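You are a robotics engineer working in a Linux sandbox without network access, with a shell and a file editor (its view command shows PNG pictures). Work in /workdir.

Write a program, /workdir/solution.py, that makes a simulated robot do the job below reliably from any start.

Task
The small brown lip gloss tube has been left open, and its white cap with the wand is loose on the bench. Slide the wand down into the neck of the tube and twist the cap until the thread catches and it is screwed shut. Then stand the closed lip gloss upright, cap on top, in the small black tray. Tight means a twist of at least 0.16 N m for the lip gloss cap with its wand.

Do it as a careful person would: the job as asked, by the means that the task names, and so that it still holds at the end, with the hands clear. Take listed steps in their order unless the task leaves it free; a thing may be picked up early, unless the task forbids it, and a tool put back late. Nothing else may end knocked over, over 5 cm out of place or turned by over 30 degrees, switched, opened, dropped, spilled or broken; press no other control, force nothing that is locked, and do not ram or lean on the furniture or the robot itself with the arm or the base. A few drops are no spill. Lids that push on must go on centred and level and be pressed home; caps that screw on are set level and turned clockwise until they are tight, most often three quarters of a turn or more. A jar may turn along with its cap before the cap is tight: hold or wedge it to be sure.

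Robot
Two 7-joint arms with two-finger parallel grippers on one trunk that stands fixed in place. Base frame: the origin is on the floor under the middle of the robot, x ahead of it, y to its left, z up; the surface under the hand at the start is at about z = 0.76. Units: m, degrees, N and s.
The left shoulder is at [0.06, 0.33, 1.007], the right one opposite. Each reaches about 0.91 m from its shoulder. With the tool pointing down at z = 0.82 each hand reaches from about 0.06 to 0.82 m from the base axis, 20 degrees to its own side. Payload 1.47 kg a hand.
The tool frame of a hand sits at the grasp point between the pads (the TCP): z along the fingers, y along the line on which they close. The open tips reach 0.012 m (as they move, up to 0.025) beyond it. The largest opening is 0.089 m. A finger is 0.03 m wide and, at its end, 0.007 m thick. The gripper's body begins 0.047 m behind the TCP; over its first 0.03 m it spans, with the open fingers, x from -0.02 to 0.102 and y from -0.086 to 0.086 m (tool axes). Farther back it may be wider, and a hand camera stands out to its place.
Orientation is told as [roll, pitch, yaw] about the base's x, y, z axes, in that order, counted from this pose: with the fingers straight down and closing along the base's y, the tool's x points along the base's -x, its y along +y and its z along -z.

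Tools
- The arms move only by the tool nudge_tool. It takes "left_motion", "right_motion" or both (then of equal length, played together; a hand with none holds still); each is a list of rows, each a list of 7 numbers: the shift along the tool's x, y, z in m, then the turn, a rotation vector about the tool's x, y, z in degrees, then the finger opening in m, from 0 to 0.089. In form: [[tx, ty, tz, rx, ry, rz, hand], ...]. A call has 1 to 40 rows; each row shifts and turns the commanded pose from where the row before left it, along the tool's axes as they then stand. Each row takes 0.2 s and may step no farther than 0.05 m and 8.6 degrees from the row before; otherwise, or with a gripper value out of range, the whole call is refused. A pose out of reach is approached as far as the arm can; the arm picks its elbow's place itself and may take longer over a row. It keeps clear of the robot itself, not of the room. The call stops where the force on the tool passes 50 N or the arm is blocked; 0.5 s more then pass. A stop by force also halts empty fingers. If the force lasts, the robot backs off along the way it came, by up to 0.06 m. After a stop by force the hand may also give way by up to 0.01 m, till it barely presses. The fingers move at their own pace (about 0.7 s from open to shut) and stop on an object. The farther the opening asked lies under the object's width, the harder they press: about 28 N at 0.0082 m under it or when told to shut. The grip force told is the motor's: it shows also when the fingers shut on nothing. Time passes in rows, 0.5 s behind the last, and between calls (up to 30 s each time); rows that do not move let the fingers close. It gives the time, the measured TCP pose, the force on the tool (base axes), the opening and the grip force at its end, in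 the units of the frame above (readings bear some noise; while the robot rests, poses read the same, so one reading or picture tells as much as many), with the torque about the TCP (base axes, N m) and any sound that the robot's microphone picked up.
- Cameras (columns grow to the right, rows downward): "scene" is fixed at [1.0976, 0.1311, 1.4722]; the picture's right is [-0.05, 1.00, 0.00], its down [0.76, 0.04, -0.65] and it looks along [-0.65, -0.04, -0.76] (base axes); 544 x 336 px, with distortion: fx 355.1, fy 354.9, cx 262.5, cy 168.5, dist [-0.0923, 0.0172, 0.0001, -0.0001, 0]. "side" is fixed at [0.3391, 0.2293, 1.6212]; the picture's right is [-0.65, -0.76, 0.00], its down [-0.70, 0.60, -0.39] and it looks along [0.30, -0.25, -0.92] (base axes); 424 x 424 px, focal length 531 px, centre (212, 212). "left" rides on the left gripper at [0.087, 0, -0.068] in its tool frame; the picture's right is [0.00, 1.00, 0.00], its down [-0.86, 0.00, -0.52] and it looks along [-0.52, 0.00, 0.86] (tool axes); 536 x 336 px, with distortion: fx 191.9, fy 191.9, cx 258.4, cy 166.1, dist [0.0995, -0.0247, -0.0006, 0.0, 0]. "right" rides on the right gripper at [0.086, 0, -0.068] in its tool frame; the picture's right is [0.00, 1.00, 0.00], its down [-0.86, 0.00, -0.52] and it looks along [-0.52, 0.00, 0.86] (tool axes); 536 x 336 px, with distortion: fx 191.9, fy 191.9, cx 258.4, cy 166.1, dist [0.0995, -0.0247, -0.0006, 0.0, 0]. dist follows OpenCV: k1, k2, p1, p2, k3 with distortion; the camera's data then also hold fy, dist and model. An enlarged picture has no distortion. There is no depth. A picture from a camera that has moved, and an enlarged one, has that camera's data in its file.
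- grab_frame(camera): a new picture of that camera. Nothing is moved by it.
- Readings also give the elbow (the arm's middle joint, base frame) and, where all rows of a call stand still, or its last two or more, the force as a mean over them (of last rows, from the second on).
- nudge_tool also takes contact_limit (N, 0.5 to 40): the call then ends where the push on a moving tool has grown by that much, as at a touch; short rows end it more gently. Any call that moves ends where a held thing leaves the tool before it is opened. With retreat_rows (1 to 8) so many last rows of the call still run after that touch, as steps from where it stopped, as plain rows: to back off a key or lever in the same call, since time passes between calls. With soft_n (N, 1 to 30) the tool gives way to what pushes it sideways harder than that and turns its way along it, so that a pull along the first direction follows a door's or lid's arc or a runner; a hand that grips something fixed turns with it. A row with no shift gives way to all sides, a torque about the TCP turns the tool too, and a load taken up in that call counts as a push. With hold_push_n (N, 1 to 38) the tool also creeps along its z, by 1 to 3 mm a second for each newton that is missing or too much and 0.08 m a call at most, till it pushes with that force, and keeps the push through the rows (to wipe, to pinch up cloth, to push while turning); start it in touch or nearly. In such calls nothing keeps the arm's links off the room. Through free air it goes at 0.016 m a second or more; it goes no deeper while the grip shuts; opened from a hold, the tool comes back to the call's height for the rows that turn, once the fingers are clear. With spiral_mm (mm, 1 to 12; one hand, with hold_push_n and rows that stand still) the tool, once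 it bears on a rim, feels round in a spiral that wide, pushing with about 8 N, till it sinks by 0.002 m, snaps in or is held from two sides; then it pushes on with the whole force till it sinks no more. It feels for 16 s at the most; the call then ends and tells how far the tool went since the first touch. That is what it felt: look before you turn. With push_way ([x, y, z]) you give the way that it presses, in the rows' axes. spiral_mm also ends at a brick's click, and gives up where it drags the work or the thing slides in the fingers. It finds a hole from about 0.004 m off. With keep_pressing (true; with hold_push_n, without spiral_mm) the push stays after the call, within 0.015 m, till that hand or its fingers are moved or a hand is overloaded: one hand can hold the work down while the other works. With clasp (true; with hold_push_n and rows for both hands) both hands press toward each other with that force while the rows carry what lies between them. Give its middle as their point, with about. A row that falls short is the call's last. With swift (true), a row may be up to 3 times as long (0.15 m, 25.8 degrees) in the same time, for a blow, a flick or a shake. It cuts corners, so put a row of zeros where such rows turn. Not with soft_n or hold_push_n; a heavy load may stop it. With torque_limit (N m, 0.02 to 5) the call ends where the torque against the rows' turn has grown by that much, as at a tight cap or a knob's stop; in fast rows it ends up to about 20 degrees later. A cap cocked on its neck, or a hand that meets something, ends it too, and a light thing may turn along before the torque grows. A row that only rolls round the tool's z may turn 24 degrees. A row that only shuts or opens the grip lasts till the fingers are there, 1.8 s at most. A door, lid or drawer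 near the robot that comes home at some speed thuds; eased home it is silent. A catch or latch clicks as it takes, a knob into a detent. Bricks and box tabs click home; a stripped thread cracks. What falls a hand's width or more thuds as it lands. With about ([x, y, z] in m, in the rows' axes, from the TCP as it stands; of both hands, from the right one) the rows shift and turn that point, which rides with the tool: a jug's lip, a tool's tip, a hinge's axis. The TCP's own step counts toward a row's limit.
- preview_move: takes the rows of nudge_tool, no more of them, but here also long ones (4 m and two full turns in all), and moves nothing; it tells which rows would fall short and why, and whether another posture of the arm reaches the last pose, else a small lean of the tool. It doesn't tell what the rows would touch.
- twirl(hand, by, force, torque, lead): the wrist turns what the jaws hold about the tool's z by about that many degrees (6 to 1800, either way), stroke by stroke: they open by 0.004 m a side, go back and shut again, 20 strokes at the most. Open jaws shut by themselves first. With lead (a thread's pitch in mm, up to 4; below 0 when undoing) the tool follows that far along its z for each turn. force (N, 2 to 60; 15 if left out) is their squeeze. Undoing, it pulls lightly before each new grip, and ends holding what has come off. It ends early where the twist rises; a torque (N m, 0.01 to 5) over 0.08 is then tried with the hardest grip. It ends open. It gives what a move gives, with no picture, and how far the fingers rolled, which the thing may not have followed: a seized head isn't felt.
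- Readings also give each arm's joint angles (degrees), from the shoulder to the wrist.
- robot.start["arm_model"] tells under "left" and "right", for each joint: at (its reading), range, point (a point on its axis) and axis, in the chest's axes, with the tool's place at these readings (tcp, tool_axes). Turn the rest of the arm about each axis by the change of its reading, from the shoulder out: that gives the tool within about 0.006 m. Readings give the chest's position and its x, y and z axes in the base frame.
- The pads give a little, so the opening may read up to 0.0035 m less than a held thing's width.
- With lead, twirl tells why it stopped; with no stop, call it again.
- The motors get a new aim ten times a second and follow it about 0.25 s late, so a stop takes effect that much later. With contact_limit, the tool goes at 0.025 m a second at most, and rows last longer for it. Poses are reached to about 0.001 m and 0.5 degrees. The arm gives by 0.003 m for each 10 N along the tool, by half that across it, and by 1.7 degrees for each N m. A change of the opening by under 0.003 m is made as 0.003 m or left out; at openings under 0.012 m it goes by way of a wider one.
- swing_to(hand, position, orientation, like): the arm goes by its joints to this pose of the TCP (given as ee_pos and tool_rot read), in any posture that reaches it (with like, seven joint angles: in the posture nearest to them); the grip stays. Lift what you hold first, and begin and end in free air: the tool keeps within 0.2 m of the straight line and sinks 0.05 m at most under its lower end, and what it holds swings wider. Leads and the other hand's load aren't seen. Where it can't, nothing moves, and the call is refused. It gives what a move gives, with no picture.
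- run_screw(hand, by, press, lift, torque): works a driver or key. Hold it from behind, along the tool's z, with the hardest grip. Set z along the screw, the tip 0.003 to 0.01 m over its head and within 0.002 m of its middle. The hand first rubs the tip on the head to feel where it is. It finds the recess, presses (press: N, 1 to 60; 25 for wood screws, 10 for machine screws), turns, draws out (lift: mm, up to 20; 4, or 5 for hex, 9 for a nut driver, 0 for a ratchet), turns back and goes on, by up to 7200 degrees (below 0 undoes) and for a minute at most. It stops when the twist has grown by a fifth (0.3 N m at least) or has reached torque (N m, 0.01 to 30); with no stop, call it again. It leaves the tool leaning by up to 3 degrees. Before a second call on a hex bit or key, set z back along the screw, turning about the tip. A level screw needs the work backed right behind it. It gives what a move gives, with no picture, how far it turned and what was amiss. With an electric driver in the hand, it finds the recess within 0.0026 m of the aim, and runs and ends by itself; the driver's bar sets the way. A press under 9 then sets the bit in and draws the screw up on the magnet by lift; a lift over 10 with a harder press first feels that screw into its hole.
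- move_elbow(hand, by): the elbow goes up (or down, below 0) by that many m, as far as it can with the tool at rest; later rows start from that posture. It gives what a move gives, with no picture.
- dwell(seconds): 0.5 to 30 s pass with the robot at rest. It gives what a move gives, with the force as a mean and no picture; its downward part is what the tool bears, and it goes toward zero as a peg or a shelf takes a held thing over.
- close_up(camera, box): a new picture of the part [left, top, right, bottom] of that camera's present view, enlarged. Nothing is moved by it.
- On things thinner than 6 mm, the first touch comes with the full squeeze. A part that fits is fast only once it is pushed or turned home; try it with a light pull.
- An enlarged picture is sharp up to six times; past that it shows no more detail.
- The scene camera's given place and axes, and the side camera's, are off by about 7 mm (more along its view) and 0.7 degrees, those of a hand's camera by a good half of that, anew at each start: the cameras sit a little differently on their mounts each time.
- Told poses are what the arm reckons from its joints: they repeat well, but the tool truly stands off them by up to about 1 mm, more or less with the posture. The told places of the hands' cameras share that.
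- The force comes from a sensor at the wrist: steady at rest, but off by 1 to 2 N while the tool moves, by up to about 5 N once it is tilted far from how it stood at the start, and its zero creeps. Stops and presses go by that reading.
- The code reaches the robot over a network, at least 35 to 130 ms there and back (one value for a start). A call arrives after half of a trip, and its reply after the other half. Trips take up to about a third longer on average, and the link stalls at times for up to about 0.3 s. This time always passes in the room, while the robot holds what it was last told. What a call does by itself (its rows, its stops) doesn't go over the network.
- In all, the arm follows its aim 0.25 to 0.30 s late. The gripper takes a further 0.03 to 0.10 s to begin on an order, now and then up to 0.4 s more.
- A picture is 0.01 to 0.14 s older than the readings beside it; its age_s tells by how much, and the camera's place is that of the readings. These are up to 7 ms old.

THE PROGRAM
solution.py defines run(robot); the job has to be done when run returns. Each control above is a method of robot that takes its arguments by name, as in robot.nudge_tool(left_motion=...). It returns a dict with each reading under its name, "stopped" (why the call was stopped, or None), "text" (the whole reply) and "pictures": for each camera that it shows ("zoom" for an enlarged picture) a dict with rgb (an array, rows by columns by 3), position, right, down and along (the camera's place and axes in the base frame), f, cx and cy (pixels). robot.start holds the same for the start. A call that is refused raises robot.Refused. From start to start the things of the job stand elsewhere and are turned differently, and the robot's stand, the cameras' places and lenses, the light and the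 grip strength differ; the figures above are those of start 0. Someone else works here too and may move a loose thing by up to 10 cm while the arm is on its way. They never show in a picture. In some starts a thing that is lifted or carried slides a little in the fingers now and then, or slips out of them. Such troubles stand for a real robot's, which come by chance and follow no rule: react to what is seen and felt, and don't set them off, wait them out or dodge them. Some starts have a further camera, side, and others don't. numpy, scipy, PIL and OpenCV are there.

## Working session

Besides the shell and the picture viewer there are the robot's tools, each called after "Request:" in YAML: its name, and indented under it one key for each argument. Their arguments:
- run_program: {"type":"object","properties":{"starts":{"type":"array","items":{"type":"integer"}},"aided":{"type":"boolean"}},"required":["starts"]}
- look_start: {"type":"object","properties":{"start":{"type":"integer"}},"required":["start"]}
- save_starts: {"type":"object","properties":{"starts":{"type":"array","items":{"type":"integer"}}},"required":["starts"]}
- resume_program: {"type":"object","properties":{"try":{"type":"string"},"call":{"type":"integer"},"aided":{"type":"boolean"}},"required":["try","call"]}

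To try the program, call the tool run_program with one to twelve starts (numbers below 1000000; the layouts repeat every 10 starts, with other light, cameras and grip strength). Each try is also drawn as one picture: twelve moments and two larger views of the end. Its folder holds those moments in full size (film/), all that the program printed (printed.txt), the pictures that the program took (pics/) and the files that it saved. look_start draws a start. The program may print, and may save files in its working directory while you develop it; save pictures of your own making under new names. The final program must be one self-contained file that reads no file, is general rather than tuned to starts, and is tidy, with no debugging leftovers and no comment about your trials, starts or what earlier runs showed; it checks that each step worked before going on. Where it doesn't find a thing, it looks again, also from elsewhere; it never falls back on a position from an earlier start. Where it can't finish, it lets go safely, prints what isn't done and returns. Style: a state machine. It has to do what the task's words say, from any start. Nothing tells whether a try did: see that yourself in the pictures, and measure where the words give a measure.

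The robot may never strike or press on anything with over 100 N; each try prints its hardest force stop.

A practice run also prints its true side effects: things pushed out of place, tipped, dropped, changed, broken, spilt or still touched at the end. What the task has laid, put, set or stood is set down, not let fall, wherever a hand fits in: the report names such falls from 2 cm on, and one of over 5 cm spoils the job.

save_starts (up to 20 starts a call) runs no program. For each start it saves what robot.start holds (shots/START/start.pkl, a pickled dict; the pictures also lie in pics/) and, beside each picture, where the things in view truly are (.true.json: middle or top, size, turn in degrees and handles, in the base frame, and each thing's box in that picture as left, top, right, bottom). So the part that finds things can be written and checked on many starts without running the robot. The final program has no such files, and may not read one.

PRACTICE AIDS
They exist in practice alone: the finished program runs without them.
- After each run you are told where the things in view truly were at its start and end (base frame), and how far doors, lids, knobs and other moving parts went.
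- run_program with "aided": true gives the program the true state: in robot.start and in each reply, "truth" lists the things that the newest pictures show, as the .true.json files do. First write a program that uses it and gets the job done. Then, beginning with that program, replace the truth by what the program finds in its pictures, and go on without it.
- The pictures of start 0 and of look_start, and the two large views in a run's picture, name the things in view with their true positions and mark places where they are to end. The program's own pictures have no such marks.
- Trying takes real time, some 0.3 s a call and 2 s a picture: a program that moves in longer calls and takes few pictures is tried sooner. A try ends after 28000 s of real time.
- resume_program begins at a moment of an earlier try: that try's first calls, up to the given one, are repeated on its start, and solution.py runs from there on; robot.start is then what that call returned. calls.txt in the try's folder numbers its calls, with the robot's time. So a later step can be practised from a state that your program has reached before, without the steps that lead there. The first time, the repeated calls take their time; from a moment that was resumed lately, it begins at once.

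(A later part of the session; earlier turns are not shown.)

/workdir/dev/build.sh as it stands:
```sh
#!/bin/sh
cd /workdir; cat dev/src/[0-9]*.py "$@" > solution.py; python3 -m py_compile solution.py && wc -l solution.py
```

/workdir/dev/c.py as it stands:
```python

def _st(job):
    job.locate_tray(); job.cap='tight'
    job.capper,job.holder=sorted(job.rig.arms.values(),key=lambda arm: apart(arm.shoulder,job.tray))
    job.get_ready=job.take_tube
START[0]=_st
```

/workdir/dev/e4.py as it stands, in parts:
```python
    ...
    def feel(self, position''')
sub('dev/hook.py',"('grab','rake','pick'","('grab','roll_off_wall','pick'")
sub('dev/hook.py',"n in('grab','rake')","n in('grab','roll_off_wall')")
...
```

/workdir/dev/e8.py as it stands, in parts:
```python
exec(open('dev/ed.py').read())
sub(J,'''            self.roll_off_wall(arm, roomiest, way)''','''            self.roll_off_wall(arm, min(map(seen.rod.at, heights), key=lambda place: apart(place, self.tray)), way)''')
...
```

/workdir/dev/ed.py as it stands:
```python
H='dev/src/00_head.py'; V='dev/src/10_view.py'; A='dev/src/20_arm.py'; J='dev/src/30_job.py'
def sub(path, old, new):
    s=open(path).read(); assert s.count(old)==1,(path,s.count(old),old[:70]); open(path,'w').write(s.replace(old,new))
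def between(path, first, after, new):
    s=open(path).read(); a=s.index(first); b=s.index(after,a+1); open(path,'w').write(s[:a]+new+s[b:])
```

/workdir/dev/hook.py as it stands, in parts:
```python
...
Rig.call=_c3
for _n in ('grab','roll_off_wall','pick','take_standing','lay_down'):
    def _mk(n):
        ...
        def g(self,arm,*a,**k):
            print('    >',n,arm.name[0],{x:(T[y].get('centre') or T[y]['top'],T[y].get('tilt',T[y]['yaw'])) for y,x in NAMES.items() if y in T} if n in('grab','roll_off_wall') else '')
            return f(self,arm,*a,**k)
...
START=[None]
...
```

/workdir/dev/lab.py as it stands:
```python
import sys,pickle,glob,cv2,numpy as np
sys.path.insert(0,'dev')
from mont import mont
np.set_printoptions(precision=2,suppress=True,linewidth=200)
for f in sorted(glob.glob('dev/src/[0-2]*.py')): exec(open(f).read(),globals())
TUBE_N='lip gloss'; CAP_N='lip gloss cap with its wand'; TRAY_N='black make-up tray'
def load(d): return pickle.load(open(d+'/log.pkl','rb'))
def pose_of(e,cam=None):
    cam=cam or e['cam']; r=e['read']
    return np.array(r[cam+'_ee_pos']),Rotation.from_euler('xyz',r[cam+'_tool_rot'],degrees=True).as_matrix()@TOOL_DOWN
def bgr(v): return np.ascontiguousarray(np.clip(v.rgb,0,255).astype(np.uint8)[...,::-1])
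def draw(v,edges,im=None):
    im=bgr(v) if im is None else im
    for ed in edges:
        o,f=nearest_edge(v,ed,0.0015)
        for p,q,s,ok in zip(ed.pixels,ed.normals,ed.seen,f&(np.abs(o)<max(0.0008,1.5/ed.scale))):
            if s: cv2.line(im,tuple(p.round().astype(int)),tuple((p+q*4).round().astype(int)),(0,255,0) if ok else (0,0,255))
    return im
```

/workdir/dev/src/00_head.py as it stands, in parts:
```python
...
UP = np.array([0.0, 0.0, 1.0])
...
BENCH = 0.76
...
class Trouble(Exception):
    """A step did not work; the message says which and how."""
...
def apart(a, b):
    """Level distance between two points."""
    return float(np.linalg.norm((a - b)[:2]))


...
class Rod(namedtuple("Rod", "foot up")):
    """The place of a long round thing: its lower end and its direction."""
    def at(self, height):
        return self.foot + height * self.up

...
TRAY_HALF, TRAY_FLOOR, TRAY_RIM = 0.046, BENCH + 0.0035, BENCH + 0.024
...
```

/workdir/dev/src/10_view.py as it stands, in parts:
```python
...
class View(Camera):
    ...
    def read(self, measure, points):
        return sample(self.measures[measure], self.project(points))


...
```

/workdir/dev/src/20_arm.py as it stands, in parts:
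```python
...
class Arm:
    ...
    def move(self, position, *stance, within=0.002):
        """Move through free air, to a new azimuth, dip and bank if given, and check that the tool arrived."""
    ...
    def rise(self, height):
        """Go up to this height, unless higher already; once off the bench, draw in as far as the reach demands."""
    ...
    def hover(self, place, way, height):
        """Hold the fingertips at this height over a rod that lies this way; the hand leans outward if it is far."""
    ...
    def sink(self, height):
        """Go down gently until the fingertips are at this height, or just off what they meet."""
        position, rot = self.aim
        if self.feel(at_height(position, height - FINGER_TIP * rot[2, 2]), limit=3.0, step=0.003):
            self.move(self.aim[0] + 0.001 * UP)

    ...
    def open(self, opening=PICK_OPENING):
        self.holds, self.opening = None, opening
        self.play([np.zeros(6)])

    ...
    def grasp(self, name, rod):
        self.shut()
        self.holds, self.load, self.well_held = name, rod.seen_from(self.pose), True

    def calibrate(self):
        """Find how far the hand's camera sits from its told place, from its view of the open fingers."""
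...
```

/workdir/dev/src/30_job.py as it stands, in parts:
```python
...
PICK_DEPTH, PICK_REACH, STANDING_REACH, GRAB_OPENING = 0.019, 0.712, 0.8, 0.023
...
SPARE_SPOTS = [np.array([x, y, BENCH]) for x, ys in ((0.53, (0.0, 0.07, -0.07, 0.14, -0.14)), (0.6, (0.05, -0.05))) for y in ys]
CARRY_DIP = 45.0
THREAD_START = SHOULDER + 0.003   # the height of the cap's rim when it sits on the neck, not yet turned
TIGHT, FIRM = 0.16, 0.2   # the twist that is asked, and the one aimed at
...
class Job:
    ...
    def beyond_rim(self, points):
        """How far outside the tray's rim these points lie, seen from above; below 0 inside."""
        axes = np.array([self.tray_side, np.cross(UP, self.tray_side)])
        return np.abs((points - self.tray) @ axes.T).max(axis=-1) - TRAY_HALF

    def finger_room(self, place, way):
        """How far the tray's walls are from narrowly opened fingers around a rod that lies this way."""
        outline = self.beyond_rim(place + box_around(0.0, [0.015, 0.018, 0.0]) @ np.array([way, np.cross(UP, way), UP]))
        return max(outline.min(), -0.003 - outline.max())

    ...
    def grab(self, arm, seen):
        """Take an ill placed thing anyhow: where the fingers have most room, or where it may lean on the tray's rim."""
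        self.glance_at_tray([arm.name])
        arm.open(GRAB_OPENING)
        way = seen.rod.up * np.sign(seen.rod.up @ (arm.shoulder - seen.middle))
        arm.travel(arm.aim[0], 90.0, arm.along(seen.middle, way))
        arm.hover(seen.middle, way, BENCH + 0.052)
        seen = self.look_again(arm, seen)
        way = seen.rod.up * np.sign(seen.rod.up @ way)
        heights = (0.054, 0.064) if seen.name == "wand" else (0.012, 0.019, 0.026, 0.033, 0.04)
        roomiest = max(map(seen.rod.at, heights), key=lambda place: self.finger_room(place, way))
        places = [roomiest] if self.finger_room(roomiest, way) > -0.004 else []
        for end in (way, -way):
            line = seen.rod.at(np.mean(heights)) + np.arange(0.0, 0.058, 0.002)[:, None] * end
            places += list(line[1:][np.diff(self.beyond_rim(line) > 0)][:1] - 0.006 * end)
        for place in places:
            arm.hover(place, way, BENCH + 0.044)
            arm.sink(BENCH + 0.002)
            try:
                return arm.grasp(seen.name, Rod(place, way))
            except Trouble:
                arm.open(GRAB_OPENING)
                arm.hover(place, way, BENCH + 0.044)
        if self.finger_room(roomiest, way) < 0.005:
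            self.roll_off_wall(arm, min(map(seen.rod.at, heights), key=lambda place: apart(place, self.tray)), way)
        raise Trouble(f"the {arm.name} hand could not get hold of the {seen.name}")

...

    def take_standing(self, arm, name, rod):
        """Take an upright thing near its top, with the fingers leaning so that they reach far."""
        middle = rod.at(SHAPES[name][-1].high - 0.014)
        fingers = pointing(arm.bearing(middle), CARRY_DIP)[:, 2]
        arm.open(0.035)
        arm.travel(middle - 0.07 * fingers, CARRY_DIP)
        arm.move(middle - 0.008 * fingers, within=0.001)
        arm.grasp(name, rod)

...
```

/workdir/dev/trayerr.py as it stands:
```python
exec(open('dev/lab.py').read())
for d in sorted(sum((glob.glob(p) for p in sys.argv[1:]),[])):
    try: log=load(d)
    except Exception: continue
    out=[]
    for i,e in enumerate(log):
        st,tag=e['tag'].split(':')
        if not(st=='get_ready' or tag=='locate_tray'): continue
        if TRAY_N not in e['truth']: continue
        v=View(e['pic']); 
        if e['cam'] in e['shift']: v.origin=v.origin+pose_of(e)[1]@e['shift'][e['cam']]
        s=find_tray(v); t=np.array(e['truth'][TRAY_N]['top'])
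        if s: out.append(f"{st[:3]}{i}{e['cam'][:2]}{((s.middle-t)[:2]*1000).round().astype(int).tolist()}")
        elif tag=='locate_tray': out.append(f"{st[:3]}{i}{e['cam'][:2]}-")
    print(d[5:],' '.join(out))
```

View /workdir/dev/m.png

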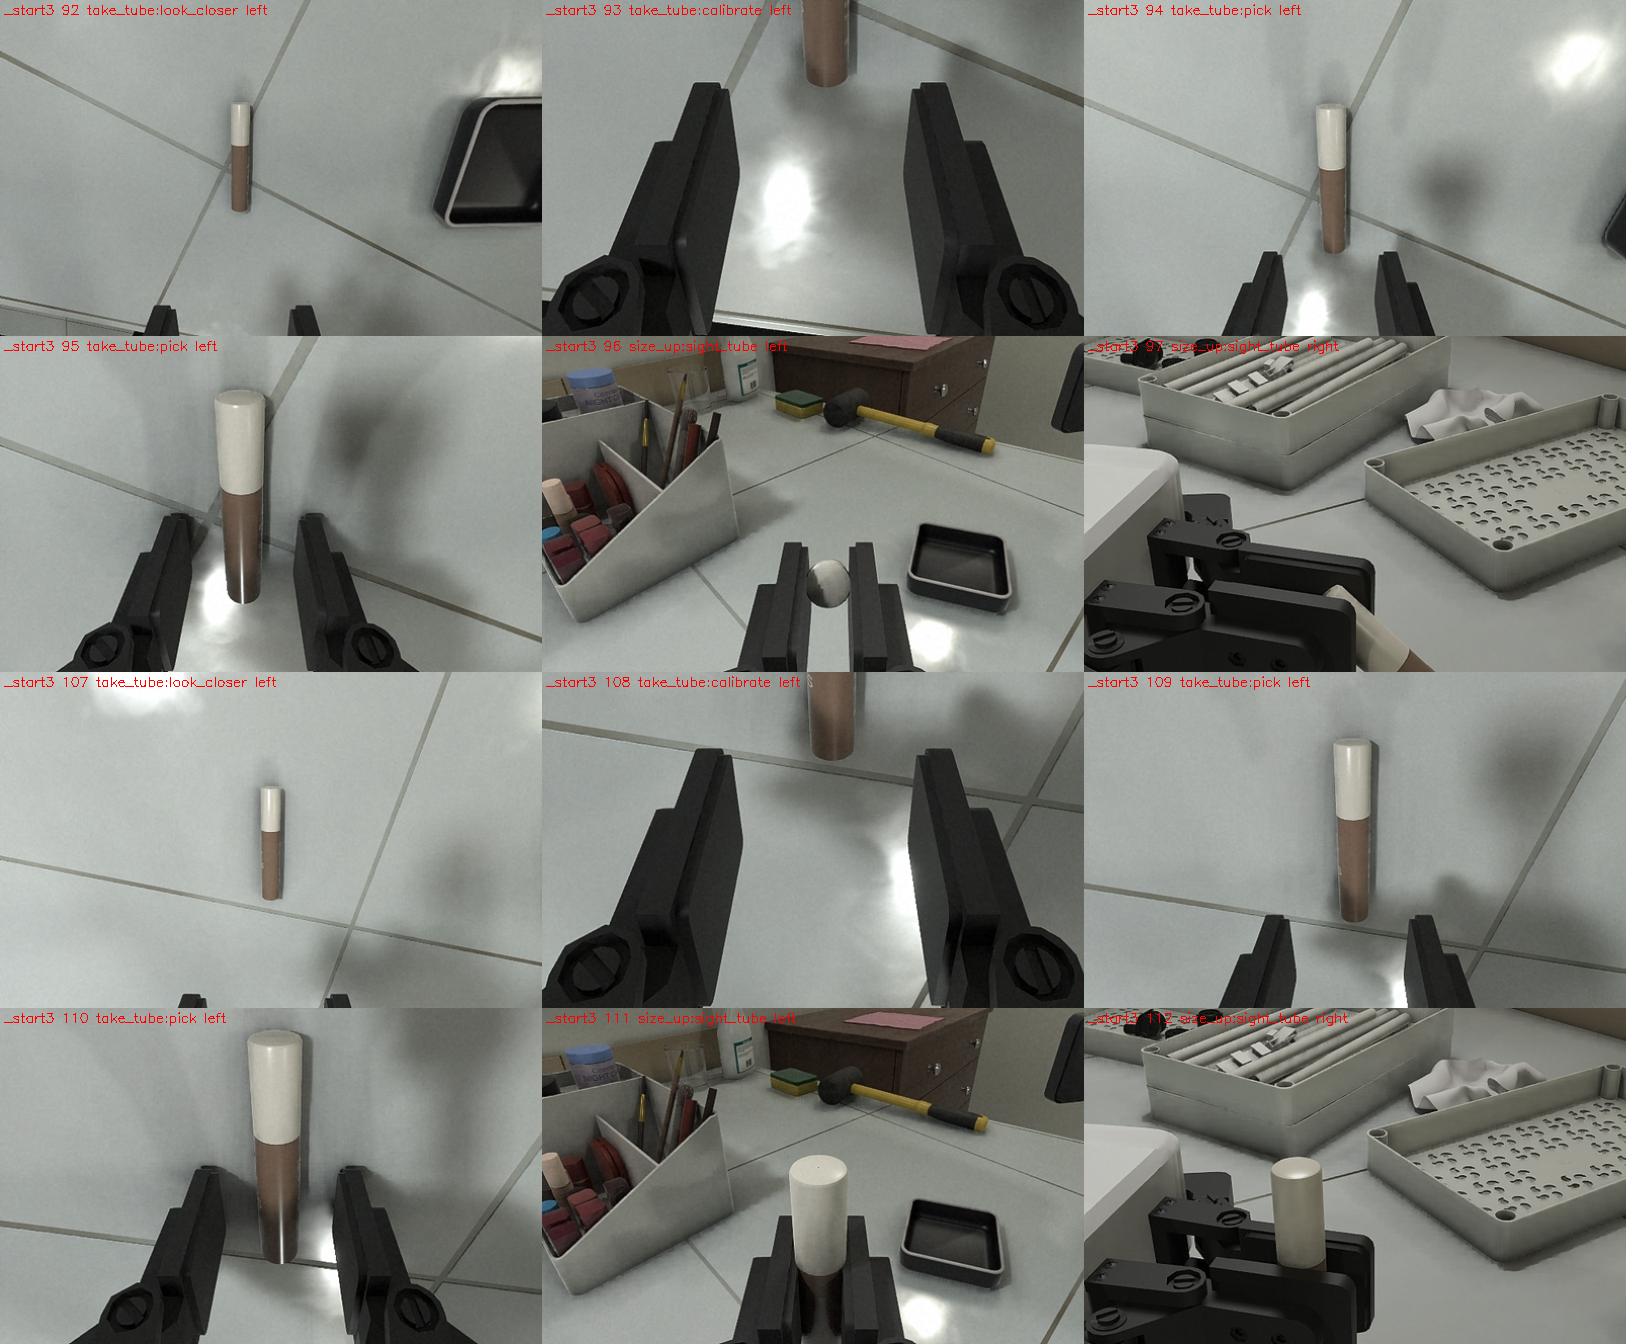

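```bash
cd /workdir; cat > dev/e9.py <<'E'
exec(open('dev/ed.py').read())
between(J,'''        places = [roomiest] if self.finger_room''','''    def take_standing(''','''        places = [roomiest] if self.finger_room(roomiest, way) > 0.0 else []
        for end in (way, -way):
            line = seen.rod.at(np.mean(heights)) + np.arange(0.0, 0.058, 0.002)[:, None] * end
            places += list(line[:-1][np.diff(self.beyond_rim(line) > 0)][:1] - 0.002 * end)
        for place in places:
            arm.hover(place, way, OVER_RIM)
            arm.sink(BENCH + 0.002)
            try:
                return arm.grasp(seen.name, Rod(place, way))
            except Trouble:
                arm.open(GRAB_OPENING)
                arm.hover(place, way, OVER_RIM)
        if self.finger_room(roomiest, way) > 0.008:
            raise Trouble(f"the {arm.name} hand could not get hold of the {seen.name}")
        place = min(map(seen.rod.at, heights), key=lambda place: apart(place, self.tray))
        return self.take_from_wall(arm, seen.name, Rod(place, way))

    def take_from_wall(self, arm, name, rod):
        """Take a thing that lies along the tray's wall: one finger passes over it and pushes the wall off."""
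        free = max(np.cross([UP, -UP], rod.up), key=lambda side: self.finger_room(rod.foot + 0.01 * side, rod.up))
        arm.open()
        arm.hover(rod.foot + 0.025 * free, rod.up, OVER_RIM)
        arm.sink(TRAY_RIM - 0.004)
        arm.move(arm.aim[0] - 0.0245 * free)
        arm.sink(BENCH + 0.002)
        arm.grasp(name, rod)

''')
sub(J,"CARRY_DIP = 45.0\n","CARRY_DIP, OVER_RIM = 45.0, TRAY_RIM + 0.02\n")
sub('dev/hook.py',"('grab','roll_off_wall','pick'","('grab','take_from_wall','pick'")
sub('dev/hook.py',"n in('grab','roll_off_wall')","n in('grab','take_from_wall')")
E
python3 dev/e9.py; cat >> dev/c.py <<'E'
_st0=_st
def _st(job):
    for a in job.rig.arms.values(): a.open(); a.calibrate()
    _st0(job); job.put_by=lambda: None
START[0]=_st
E
dev/build.sh dev/hook.py dev/c.py
```

```text
1321 solution.py
```

Request:
resume_program:
  try: "032_start3"
  call: 869
  aided: true

```text
start 3: the program ran to its end; ended at 1109 s after 348 calls; force stops 0; side effects: makeup tray was pushed out of place; picture: runs/038_start3/film.png
truly, at the start (base frame, m): lip gloss middle [0.49, 0.02, 0.767], turned -90.0 degrees; black make-up tray top [0.597, -0.216, 0.763], turned -71.0 degrees; make-up tray middle [0.597, -0.216, 0.772], turned -71.0 degrees; lip gloss cap with its wand middle [0.509, -0.1, 0.767], turned -90.0 degrees; eye pencil middle [0.819, -0.118, 0.835], turned -89.0 degrees; lipstick cap middle [0.838, 0.006, 0.806], turned 174.0 degrees; lipstick cap middle [0.837, -0.019, 0.816], turned 172.0 degrees; slim lipstick cap middle [0.836, -0.043, 0.828], turned 170.0 degrees; lipstick cap middle [0.862, 0.003, 0.808], turned 169.0 degrees; blusher brush middle [0.864, -0.121, 0.833], turned -89.0 degrees; lipstick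 cap middle [0.863, -0.023, 0.814], turned 176.0 degrees; liner brush middle [0.895, -0.134, 0.847], turned -89.0 degrees; blue lip balm cap middle [0.893, -0.001, 0.804], turned 172.0 degrees; mini mascara cap with its wand middle [0.887, -0.026, 0.796], turned 172.0 degrees
truly, at the end (base frame, m): lip gloss middle [0.484, -0.251, 0.771], turned 20.0 degrees; black make-up tray top [0.498, -0.253, 0.763], turned -71.0 degrees; lip gloss cap with its wand middle [0.488, -0.263, 0.771], turned -160.0 degrees; make-up tray middle [0.498, -0.253, 0.772], turned -71.0 degrees; side hook middle [0.824, 0.475, 0.815], turned 108.0 degrees; eye pencil middle [0.819, -0.118, 0.835], turned -89.0 degrees; plastic tube middle [0.915, 0.486, 0.813], turned 106.0 degrees; rubber mallet middle [0.78, -0.535, 0.789], turned 2.0 degrees; plastic tube middle [0.894, 0.535, 0.813], turned -75.0 degrees; plastic tube middle [0.906, 0.506, 0.802], turned 107.0 degrees; plastic tube middle [0.897, 0.529, 0.802], turned 106.0 degrees; plastic tube middle [0.904, 0.518, 0.802], turned -76.0 degrees; plastic tube middle [0.895, 0.541, 0.802], turned -75.0 degrees; shelf tray middle [0.929, 0.495, 0.811], turned 16.0 degrees
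take_tube: the right hand shut to 0.0 mm
take_tube: the right hand shut to 16.4 mm
take_tube: the right hand shut to 16.4 mm
take_tube: the right hand shut to 16.0 mm
take_tube: the right hand shut to 0.0 mm
take_tube: the right hand shut to 0.0 mm
Not done: the lip gloss is not seen to stand in the tray.
```

```bash
cd /workdir; for r in 038; do cut -c1-190 runs/${r}_start3/trace.txt | grep -E "CHAOS|>|sink|look_closer|take_tube:" | head -24; echo; done
```

```text
    look_closer ('lip gloss', 'leaning', array([ 506.27, -241.28,  775.8 ]))
    > grab r {'tube': ([0.509, -0.243, 0.771], 90), 'cap': ([0.513, -0.255, 0.771], 90), 'tray': ([0.545, -0.238, 0.763], -71.0)}
    sink 0.762 tips [ 498.1 -213.8  786.3] [110.  90.  -0.]
    > take_from_wall r {'tube': ([0.509, -0.243, 0.771], 90), 'cap': ([0.513, -0.255, 0.771], 90), 'tray': ([0.545, -0.238, 0.763], -71.0)}
    sink 0.78 tips [ 535.1 -245.2  779.4] [109.  90.  -0.]
    sink 0.762 tips [ 512.  -252.7  777.8] [109.  90.  -0.]
take_tube: the right hand shut to 0.0 mm
    look_closer ('lip gloss', 'leaning', array([ 485.39, -248.28,  775.8 ]))
    > grab r {'tube': ([0.488, -0.249, 0.771], 90), 'cap': ([0.492, -0.261, 0.771], 90), 'tray': ([0.525, -0.244, 0.763], -71.0)}
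    > take_from_wall r {'tube': ([0.488, -0.249, 0.771], 90), 'cap': ([0.492, -0.261, 0.771], 90), 'tray': ([0.525, -0.244, 0.763], -71.0)}
    sink 0.78 tips [ 459.1 -248.7  779.2] [110.  90.   0.]
    sink 0.762 tips [ 482.  -240.4  765.7] [110.  90.  -0.]
take_tube: the right hand shut to 16.4 mm
    look_closer ('lip gloss', 'leaning', array([ 485.86, -248.21,  775.8 ]))
    > grab r {'tube': ([0.489, -0.249, 0.771], 90), 'cap': ([0.493, -0.261, 0.771], 90), 'tray': ([0.525, -0.244, 0.763], -71.0)}
    > take_from_wall r {'tube': ([0.489, -0.249, 0.771], 90), 'cap': ([0.493, -0.261, 0.771], 90), 'tray': ([0.525, -0.244, 0.763], -71.0)}
    sink 0.78 tips [ 460.  -249.4  779.1] [110.  90.  -0.]
    sink 0.762 tips [ 483.  -240.4  765.4] [110.  90.  -0.]
take_tube: the right hand shut to 16.4 mm
    look_closer ('lip gloss', 'leaning', array([ 485.57, -248.64,  775.8 ]))
    > grab r {'tube': ([0.488, -0.25, 0.771], 90), 'cap': ([0.492, -0.261, 0.771], 90), 'tray': ([0.524, -0.244, 0.763], -70.0)}
    > take_from_wall r {'tube': ([0.488, -0.25, 0.771], 90), 'cap': ([0.492, -0.261, 0.771], 90), 'tray': ([0.524, -0.244, 0.763], -70.0)}
    sink 0.78 tips [ 460.1 -248.9  779.5] [110.  90.  -0.]
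    sink 0.762 tips [ 483.4 -240.6  765.2] [110.  90.  -0.]
```

```bash
cd /workdir; cat > dev/e10.py <<'E'
exec(open('dev/ed.py').read())
between(J,'''        if self.finger_room(roomiest, way) > 0.008:''','''    def take_standing(''','''        if self.finger_room(roomiest, way) < 0.008:
            self.free_from_wall(arm, min(map(seen.rod.at, heights), key=lambda place: apart(place, self.tray)), way)
        raise Trouble(f"the {arm.name} hand could not get hold of the {seen.name}")

    def free_from_wall(self, arm, place, way):
        """Make room beside a thing that lies along the tray's wall.

        If it lies outside, a finger passes over it and pushes the tray off. If it lies inside, one finger is set on it
        and the other beyond the far wall, and the two are drawn together.
        """
        inward = max(np.cross([UP, -UP], way), key=lambda side: side @ (self.tray - place))
        if self.beyond_rim(place) > -0.002:
            arm.hover(place - 0.017 * inward, way, OVER_RIM)
            arm.sink(TRAY_RIM - 0.004)
            arm.move(arm.aim[0] + 0.022 * inward)
        else:
            arm.open(0.089)
            arm.hover(place + 0.041 * inward, way, OVER_RIM)
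            arm.sink(BENCH)
            arm.open(0.062)
        arm.rise(0.9)

''')
s=open('dev/hook.py').read(); open('dev/hook.py','w').write(s.replace('take_from_wall','free_from_wall'))
E
python3 dev/e10.py; dev/build.sh dev/hook.py dev/c.py
```

```text
1328 solution.py
```

Request:
resume_program:
  try: "032_start3"
  call: 869
  aided: true

```text
start 3: the program ran to its end; ended at 1090 s after 271 calls; force stops 0; side effects: makeup tray was pushed out of place; lip gloss is still touched; lip gloss/cap is still touched; picture: runs/039_start3/film.png
truly, at the start (base frame, m): lip gloss middle [0.49, 0.02, 0.767], turned -90.0 degrees; black make-up tray top [0.597, -0.216, 0.763], turned -71.0 degrees; make-up tray middle [0.597, -0.216, 0.772], turned -71.0 degrees; lip gloss cap with its wand middle [0.509, -0.1, 0.767], turned -90.0 degrees; eye pencil middle [0.819, -0.118, 0.835], turned -89.0 degrees; lipstick cap middle [0.838, 0.006, 0.806], turned 174.0 degrees; lipstick cap middle [0.837, -0.019, 0.816], turned 172.0 degrees; slim lipstick cap middle [0.836, -0.043, 0.828], turned 170.0 degrees; lipstick cap middle [0.862, 0.003, 0.808], turned 169.0 degrees; blusher brush middle [0.864, -0.121, 0.833], turned -89.0 degrees; lipstick cap middle [0.863, -0.023, 0.814], turned 176.0 degrees; liner brush middle [0.895, -0.134, 0.847], turned -89.0 degrees; blue lip balm cap middle [0.893, -0.001, 0.804], turned 172.0 degrees; mini mascara cap with its wand middle [0.887, -0.026, 0.796], turned 172.0 degrees
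truly, at the end (base frame, m): lip gloss middle [0.536, -0.234, 0.881], turned 11.0 degrees; black make-up tray top [0.533, -0.242, 0.763], turned -71.0 degrees; lip gloss cap with its wand middle [0.539, -0.246, 0.88], turned -170.0 degrees; make-up tray middle [0.533, -0.242, 0.772], turned -71.0 degrees; eye pencil middle [0.819, -0.118, 0.835], turned -89.0 degrees; side hook middle [0.824, 0.475, 0.815], turned 108.0 degrees; lipstick cap middle [0.837, -0.019, 0.816], turned 172.0 degrees; lipstick cap middle [0.838, 0.006, 0.806], turned 174.0 degrees; plastic tube middle [0.915, 0.486, 0.813], turned 106.0 degrees; plastic tube middle [0.894, 0.535, 0.813], turned -75.0 degrees; plastic tube middle [0.906, 0.506, 0.802], turned 107.0 degrees; plastic tube middle [0.897, 0.529, 0.802], turned 106.0 degrees; plastic tube middle [0.904, 0.518, 0.802], turned -76.0 degrees; plastic tube middle [0.895, 0.541, 0.802], turned -75.0 degrees; shelf tray middle [0.929, 0.495, 0.811], turned 16.0 degrees
take_tube: the right hand could not get hold of the lip gloss
take_tube: the right hand could not get hold of the lip gloss
take_tube: the right hand could not get hold of the lip gloss
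take_tube: the right hand could not get hold of the lip gloss
```

```bash
cd /workdir; for r in 039; do cut -c1-190 runs/${r}_start3/trace.txt | grep -E "CHAOS|>|sink|look_closer|take_tube:" | head -24; echo; done
```

```text
    look_closer ('lip gloss', 'leaning', array([ 506.21, -241.34,  775.8 ]))
    > grab r {'tube': ([0.509, -0.243, 0.771], 90), 'cap': ([0.513, -0.255, 0.771], 90), 'tray': ([0.545, -0.238, 0.763], -71.0)}
    sink 0.762 tips [ 496.7 -213.   786.2] [108.  90.  -0.]
    > free_from_wall r {'tube': ([0.509, -0.243, 0.771], 90), 'cap': ([0.513, -0.255, 0.771], 90), 'tray': ([0.545, -0.238, 0.763], -71.0)}
    sink 0.76 tips [ 550.1 -240.   773.3] [109.  90.   0.]
take_tube: the right hand could not get hold of the lip gloss
    look_closer ('lip gloss', 'lying', array([ 503.23, -231.32,  770.3 ]))
    > grab r {'tube': ([0.506, -0.244, 0.771], 90), 'cap': ([0.51, -0.255, 0.771], 90), 'tray': ([0.536, -0.24, 0.763], -71.0)}
    sink 0.762 tips [ 491.6 -207.2  786.6] [109.  90.  -0.]
    sink 0.762 tips [ 518.5 -287.8  786.6] [109.  90.   0.]
    > free_from_wall r {'tube': ([0.506, -0.243, 0.771], 90), 'cap': ([0.51, -0.255, 0.771], 90), 'tray': ([0.537, -0.24, 0.763], -71.0)}
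    sink 0.76 tips [ 543.9 -235.8  772.6] [109.  90.   0.]
take_tube: the right hand could not get hold of the lip gloss
    look_closer ('lip gloss', 'leaning', array([ 500.78, -242.71,  775.8 ]))
    > grab r {'tube': ([0.503, -0.244, 0.771], 90), 'cap': ([0.508, -0.256, 0.771], 90), 'tray': ([0.529, -0.243, 0.763], -71.0)}
    sink 0.762 tips [ 484.5 -198.1  786.7] [110.  90.   0.]
    sink 0.762 tips [ 514.1 -278.4  786.5] [110.  90.  -0.]
    > free_from_wall r {'tube': ([0.504, -0.244, 0.771], 90), 'cap': ([0.508, -0.256, 0.771], 90), 'tray': ([0.53, -0.243, 0.763], -71.0)}
    sink 0.76 tips [ 538.7 -223.8  766.1] [110.  90.  -0.]
take_tube: the right hand could not get hold of the lip gloss
    look_closer ('lip gloss', 'lying', array([ 505.62, -238.51,  770.3 ]))
    > grab r {'tube': ([0.51, -0.243, 0.771], 90), 'cap': ([0.514, -0.255, 0.771], 90), 'tray': ([0.528, -0.244, 0.763], -70.0)}
    sink 0.762 tips [ 488.8 -196.4  786.4] [112.  90.   0.]
    sink 0.762 tips [ 522.1 -275.7  786.6] [112.  90.  -0.]
```

```bash
cd /workdir; tail -8 runs/039_start3/trace.txt | cut -c1-170; sed -i "s/if not(st=='get_ready' or tag=='locate_tray')/if not(st=='get_ready' or tag in('locate_tray','grab','take'))/; s/elif tag=='locate_tray'/elif tag in('locate_tray','take')/; s/{st\[:3\]}{i}/{tag[:3]}{i}/g" dev/trayerr.py; python3 dev/trayerr.py 'runs/03[4-9]_*'
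```

```text
    > free_from_wall r {'tube': ([0.51, -0.243, 0.771], 90), 'cap': ([0.515, -0.255, 0.771], 90), 'tray': ([0.529, -0.244, 0.763], -70.0)}
    sink 0.76 tips [ 544.2 -222.6  763. ] [112.  90.  -0.]
take_tube: the right hand could not get hold of the lip gloss
[1055s pic105] take_stock l[3, 0, -2, 107, 0, 58, 0] r[8, 9, 5, 118, -1, 53, -99]
[1062s pic105] take_tube l[3, 0, -2, 108, 0, 57, 0] r[4, 0, -4, 108, 0, 57, 0]
    look_closer ('lip gloss', 'lying', array([ 531.99, -227.88,  770.3 ]))
    > grab r {'tube': ([0.535, -0.234, 0.771], 90), 'cap': ([0.538, -0.246, 0.771], 90), 'tray': ([0.533, -0.242, 0.763], -71.0)}
    sink 0.762 tips [ 538.  -243.1  766.8] [-79.  90.   0.]
034_start3 tak22le- tak23ri- tak24si[2, -5] tak40le- tak41ri- tak42si- tak43sc[5, 16] tak59le- tak60ri- tak61si- tak62sc[7, 9] tak78le- tak79ri- tak80si- tak81sc[5, 8] tak97le- tak98ri- tak99si- tak100sc[7, 10] tak109le- tak110ri- tak111si- tak112sc[7, 9] loc123le[-2, 1] loc128le[-2, 1]
035_start3 tak22le- tak23ri- tak24si[2, -4] gra38ri[-3, -10] tak40le- tak41ri- tak42si[2, -5] gra56ri[1, 7] tak58le- tak59ri- tak60si- tak61sc[4, 17] gra75ri[-3, 8] tak77le- tak78ri- tak79si[3, -6] gra93ri[2, 5] tak95le- tak96ri[-9, 3] gra110ri[-4, -11] tak112le- tak113ri[-11, 2] gra127ri[-3, -11]
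036_start3 tak22le- tak23ri[-9, 3] gra37ri[2, 4] tak39le- tak40ri[-8, 3] tak69le- tak70ri[-8, 3] loc79le[-3, 3] tak80le- tak81ri[-8, 3] tak88le- tak89ri[-8, 3] tak103le- tak104ri[-8, 3] tak118le- tak119ri[-8, 3] loc128le[-1, 2] tak129le- tak130ri[-8, 3] loc141le[-1, 4] loc146le[-1, 3]
037_start3 tak22le- tak23ri[-10, 2] gra38ri[-1, -11] tak40le- tak41ri[-11, 3] tak71le- tak72ri[-5, -1] loc81le[-1, 2] tak82le- tak83ri[-5, -2] loc94le[-2, 4] loc99le[-2, 4]
038_start3 tak31le- tak32ri- tak33si[3, -4] gra47ri[-2, -5] tak49le- tak50ri- tak51si- tak52sc[3, 18] tak78le- tak79ri- tak80si- tak81sc[4, 17] tak107le- tak108ri- tak109si- tak110sc[4, 18] tak136le- tak137ri- tak138si- tak139sc[5, 15] gra153ri[-2, -5] tak155le- tak156ri- tak157si- tak158sc[4, 19]
039_start3 tak31le- tak32ri- tak33si[3, -4] gra47ri[-1, -5] tak49le- tak50ri- tak51si[3, -4] gra65ri[-1, 2] tak67le- tak68ri- tak69si- tak70sc[4, 17] tak86le- tak87ri- tak88si- tak89sc[4, 18] tak105le- tak106ri- tak107si- tak108sc[6, 11] gra122ri[-2, -5]
```

```bash
cd /workdir && ls && ls dev runs | head -120 && cat dev/build.sh && cat dev/src/00_head.py
```

```text
__pycache__
dev
pics
runs
shots
solution.py
start0
dev:
after.txt
before.txt
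build.sh
c.py
cams.pkl
col.py
collect.py
dump.py
e1.py
e10.py
e2.py
e3.py
e4.py
e5.py
e6.py
e7.py
e8.py
e9.py
ed.py
evalfind.py
hook.py
intray.py
lab.py
lib0.py
m.png
m1.png
m2.png
mkset.py
mont.py
old_arm.py
q.py
refit.py
set.pkl
shifts.pkl
show.py
src
src_v1
src_v2
src_v3
t1.py
t2.py
trayerr.py
turned.py
x1.py

runs:
002_start0
003_start0
004_start0
005_start0
006_start11
007_start11
008_start0
009_start11
010_start0
011_start0
012_start0
013_start0
014_start0
015_start0
016_start0
017_start1
017_start3
018_start20
018_start22
018_start24
018_start25
018_start26
018_start27
018_start28
018_start29
018_start3
019_start21
019_start24
020_start20
020_start22
020_start3
021_start22
022_start20
023_start20
024_start20
025_start20
025_start22
025_start24
025_start3
026_start22
026_start3
027_start22
027_start3
028_start22
028_start3
028_start30
028_start31
029_start31
030_start31
031_start5
031_start6
031_start7
031_start8
031_start9
032_start24
032_start3
032_start5
032_start6
033_start3
034_start3
035_start3
036_start3
037_start3
038_start3
039_start3
#!/bin/sh
cd /workdir; cat dev/src/[0-9]*.py "$@" > solution.py; python3 -m py_compile solution.py && wc -l solution.py
"""Close the lip gloss and stand it upright in the black tray.

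One hand (the holder) takes the tube and turns it upright. The other (the
capper) takes the cap, slides the wand into the neck, lets go, comes back from
above and screws the cap tight. It then takes the closed lip gloss over and
sets it down in the tray. Each state checks its result and names the next one.
"""
import itertools
from collections import Counter, namedtuple

import cv2
import numpy as np
from scipy.spatial.transform import Rotation

UP = np.array([0.0, 0.0, 1.0])
TOOL_DOWN = np.diag([-1.0, 1.0, -1.0])
BENCH = 0.76
PICK_OPENING = 0.04
FINGER_TIP = 0.0235   # how far the nearly shut fingers reach beyond the TCP
ARM_LENGTH, WRIST_BACK, WRIST_ASIDE = 0.64, 0.247, 0.076   # the length leaves the elbow a little bent


class Trouble(Exception):
    """A step did not work; the message says which and how."""


class Slip(Trouble):
    """A thing has left the hand that held it."""


# ---------------------------------------------------------------- geometry

def unit(v):
    v = np.asarray(v, float)
    return v / np.linalg.norm(v)


def spin(degrees):
    """Rotation matrix of a rotation vector given in degrees."""
    return cv2.Rodrigues(np.radians(np.asarray(degrees, float)))[0]


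def spin_of(matrix):
    """Rotation vector, in degrees, of a rotation matrix."""
    return np.degrees(Rotation.from_matrix(matrix).as_rotvec())


def angle_between(a, b):
    return float(np.degrees(np.arctan2(np.linalg.norm(np.cross(a, b)), np.dot(a, b))))


def level(azimuth):
    return np.array([np.cos(np.radians(azimuth)), np.sin(np.radians(azimuth)), 0.0])


def azimuth_of(v):
    return float(np.degrees(np.arctan2(v[1], v[0])))


def wrap(degrees):
    return (degrees + 180.0) % 360.0 - 180.0


def apart(a, b):
    """Level distance between two points."""
    return float(np.linalg.norm((a - b)[:2]))


def at_height(point, height):
    return np.array([point[0], point[1], height])


def pointing(azimuth, dip, bank=0.0):
    """Tool axes: fingers toward azimuth, dip degrees under level, camera on top, and all banked about the azimuth."""
    z = level(azimuth) * np.cos(np.radians(dip)) - UP * np.sin(np.radians(dip))
    y = level(azimuth - 90.0)
    return spin(bank * level(azimuth)) @ np.stack([np.cross(y, z), y, z], axis=1)


def stance_of(rot):
    """The azimuth, dip and bank of these tool axes."""
    _, y, z = rot.T
    azimuth = azimuth_of(y) + 90.0
    dip, bank = np.degrees([np.arctan2(z @ np.cross(level(azimuth), y), z @ level(azimuth)), np.arcsin(-y[2])])
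    return azimuth, float(dip), float(bank)


def box_around(middle, half):
    return middle + np.array(list(itertools.product((-1, 1), repeat=3))) * half


class Rod(namedtuple("Rod", "foot up")):
    """The place of a long round thing: its lower end and its direction."""

    def at(self, height):
        return self.foot + height * self.up

    def seen_from(self, pose):
        return Rod(pose[1].T @ (self.foot - pose[0]), pose[1].T @ self.up)

    def carried_by(self, pose):
        return Rod(pose[0] + pose[1] @ self.foot, pose[1] @ self.up)


class Sighting(namedtuple("Sighting", "name posture middle rod")):
    """A thing at rest: "lying", "leaning" or "standing", with the point to take it by."""

    @property
    def stands(self):
        return self.posture == "standing"

    def agrees(self, other, tolerance):
        return self.name == other.name and apart(self.middle, other.middle) < tolerance


# ------------------------------------------------------------------ shapes

# A round part: its ends and radius, the colour measure that shows it and the least contrast it has.
Part = namedtuple("Part", "low high radius measure contrast")

RADIUS, SHOULDER, MOUTH = 0.0068, 0.0515, 0.0605
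WAND_LENGTH, CAP_LENGTH = 0.0725, 0.0275
BODY = Part(0.0, SHOULDER, 0.0067, "warm", 0.05)
NECK = Part(SHOULDER, MOUTH, 0.0044, "warm", 0.05)
HOLE = Part(MOUTH, MOUTH, 0.0032, "shade", 0.2)
TIP = Part(0.0, 0.011, 0.002, "red", 0.08)
STEM = Part(0.011, 0.04, 0.0013, "either", 0.04)
CAP = Part(WAND_LENGTH - CAP_LENGTH, WAND_LENGTH, RADIUS, "warm", 0.03)
CAP_ON = CAP._replace(low=SHOULDER, high=SHOULDER + CAP_LENGTH)
ANY_CAP_ON = CAP_ON._replace(measure="either", contrast=0.05)
SHAPES = {"tube": (BODY, NECK), "wand": (TIP, CAP), "lip gloss": (BODY, CAP_ON)}
GRIP_HEIGHT = {"tube": 0.02, "wand": 0.062, "lip gloss": 0.02}

TRAY_HALF, TRAY_FLOOR, TRAY_RIM = 0.046, BENCH + 0.0035, BENCH + 0.024

# Straight pieces of a finger's outline at the pick opening, in mm: tool x, y from the pad's face, tool z.
FINGER = np.array([[[15, 10.7, -12], [15, 10.7, 3.4]], [[15, 9.9, 4.9], [15, 7.8, 4.9]],
                   [[15, 7.2, 7], [15, 7.2, 20]], [[15, 6.2, 21.9], [15, 3.2, 21.9]],
                   [[13, 0, 22.5], [-12, 0, 22.5]], [[-14.9, 0, 18], [-14.9, 0, -8]]]) / 1000
```

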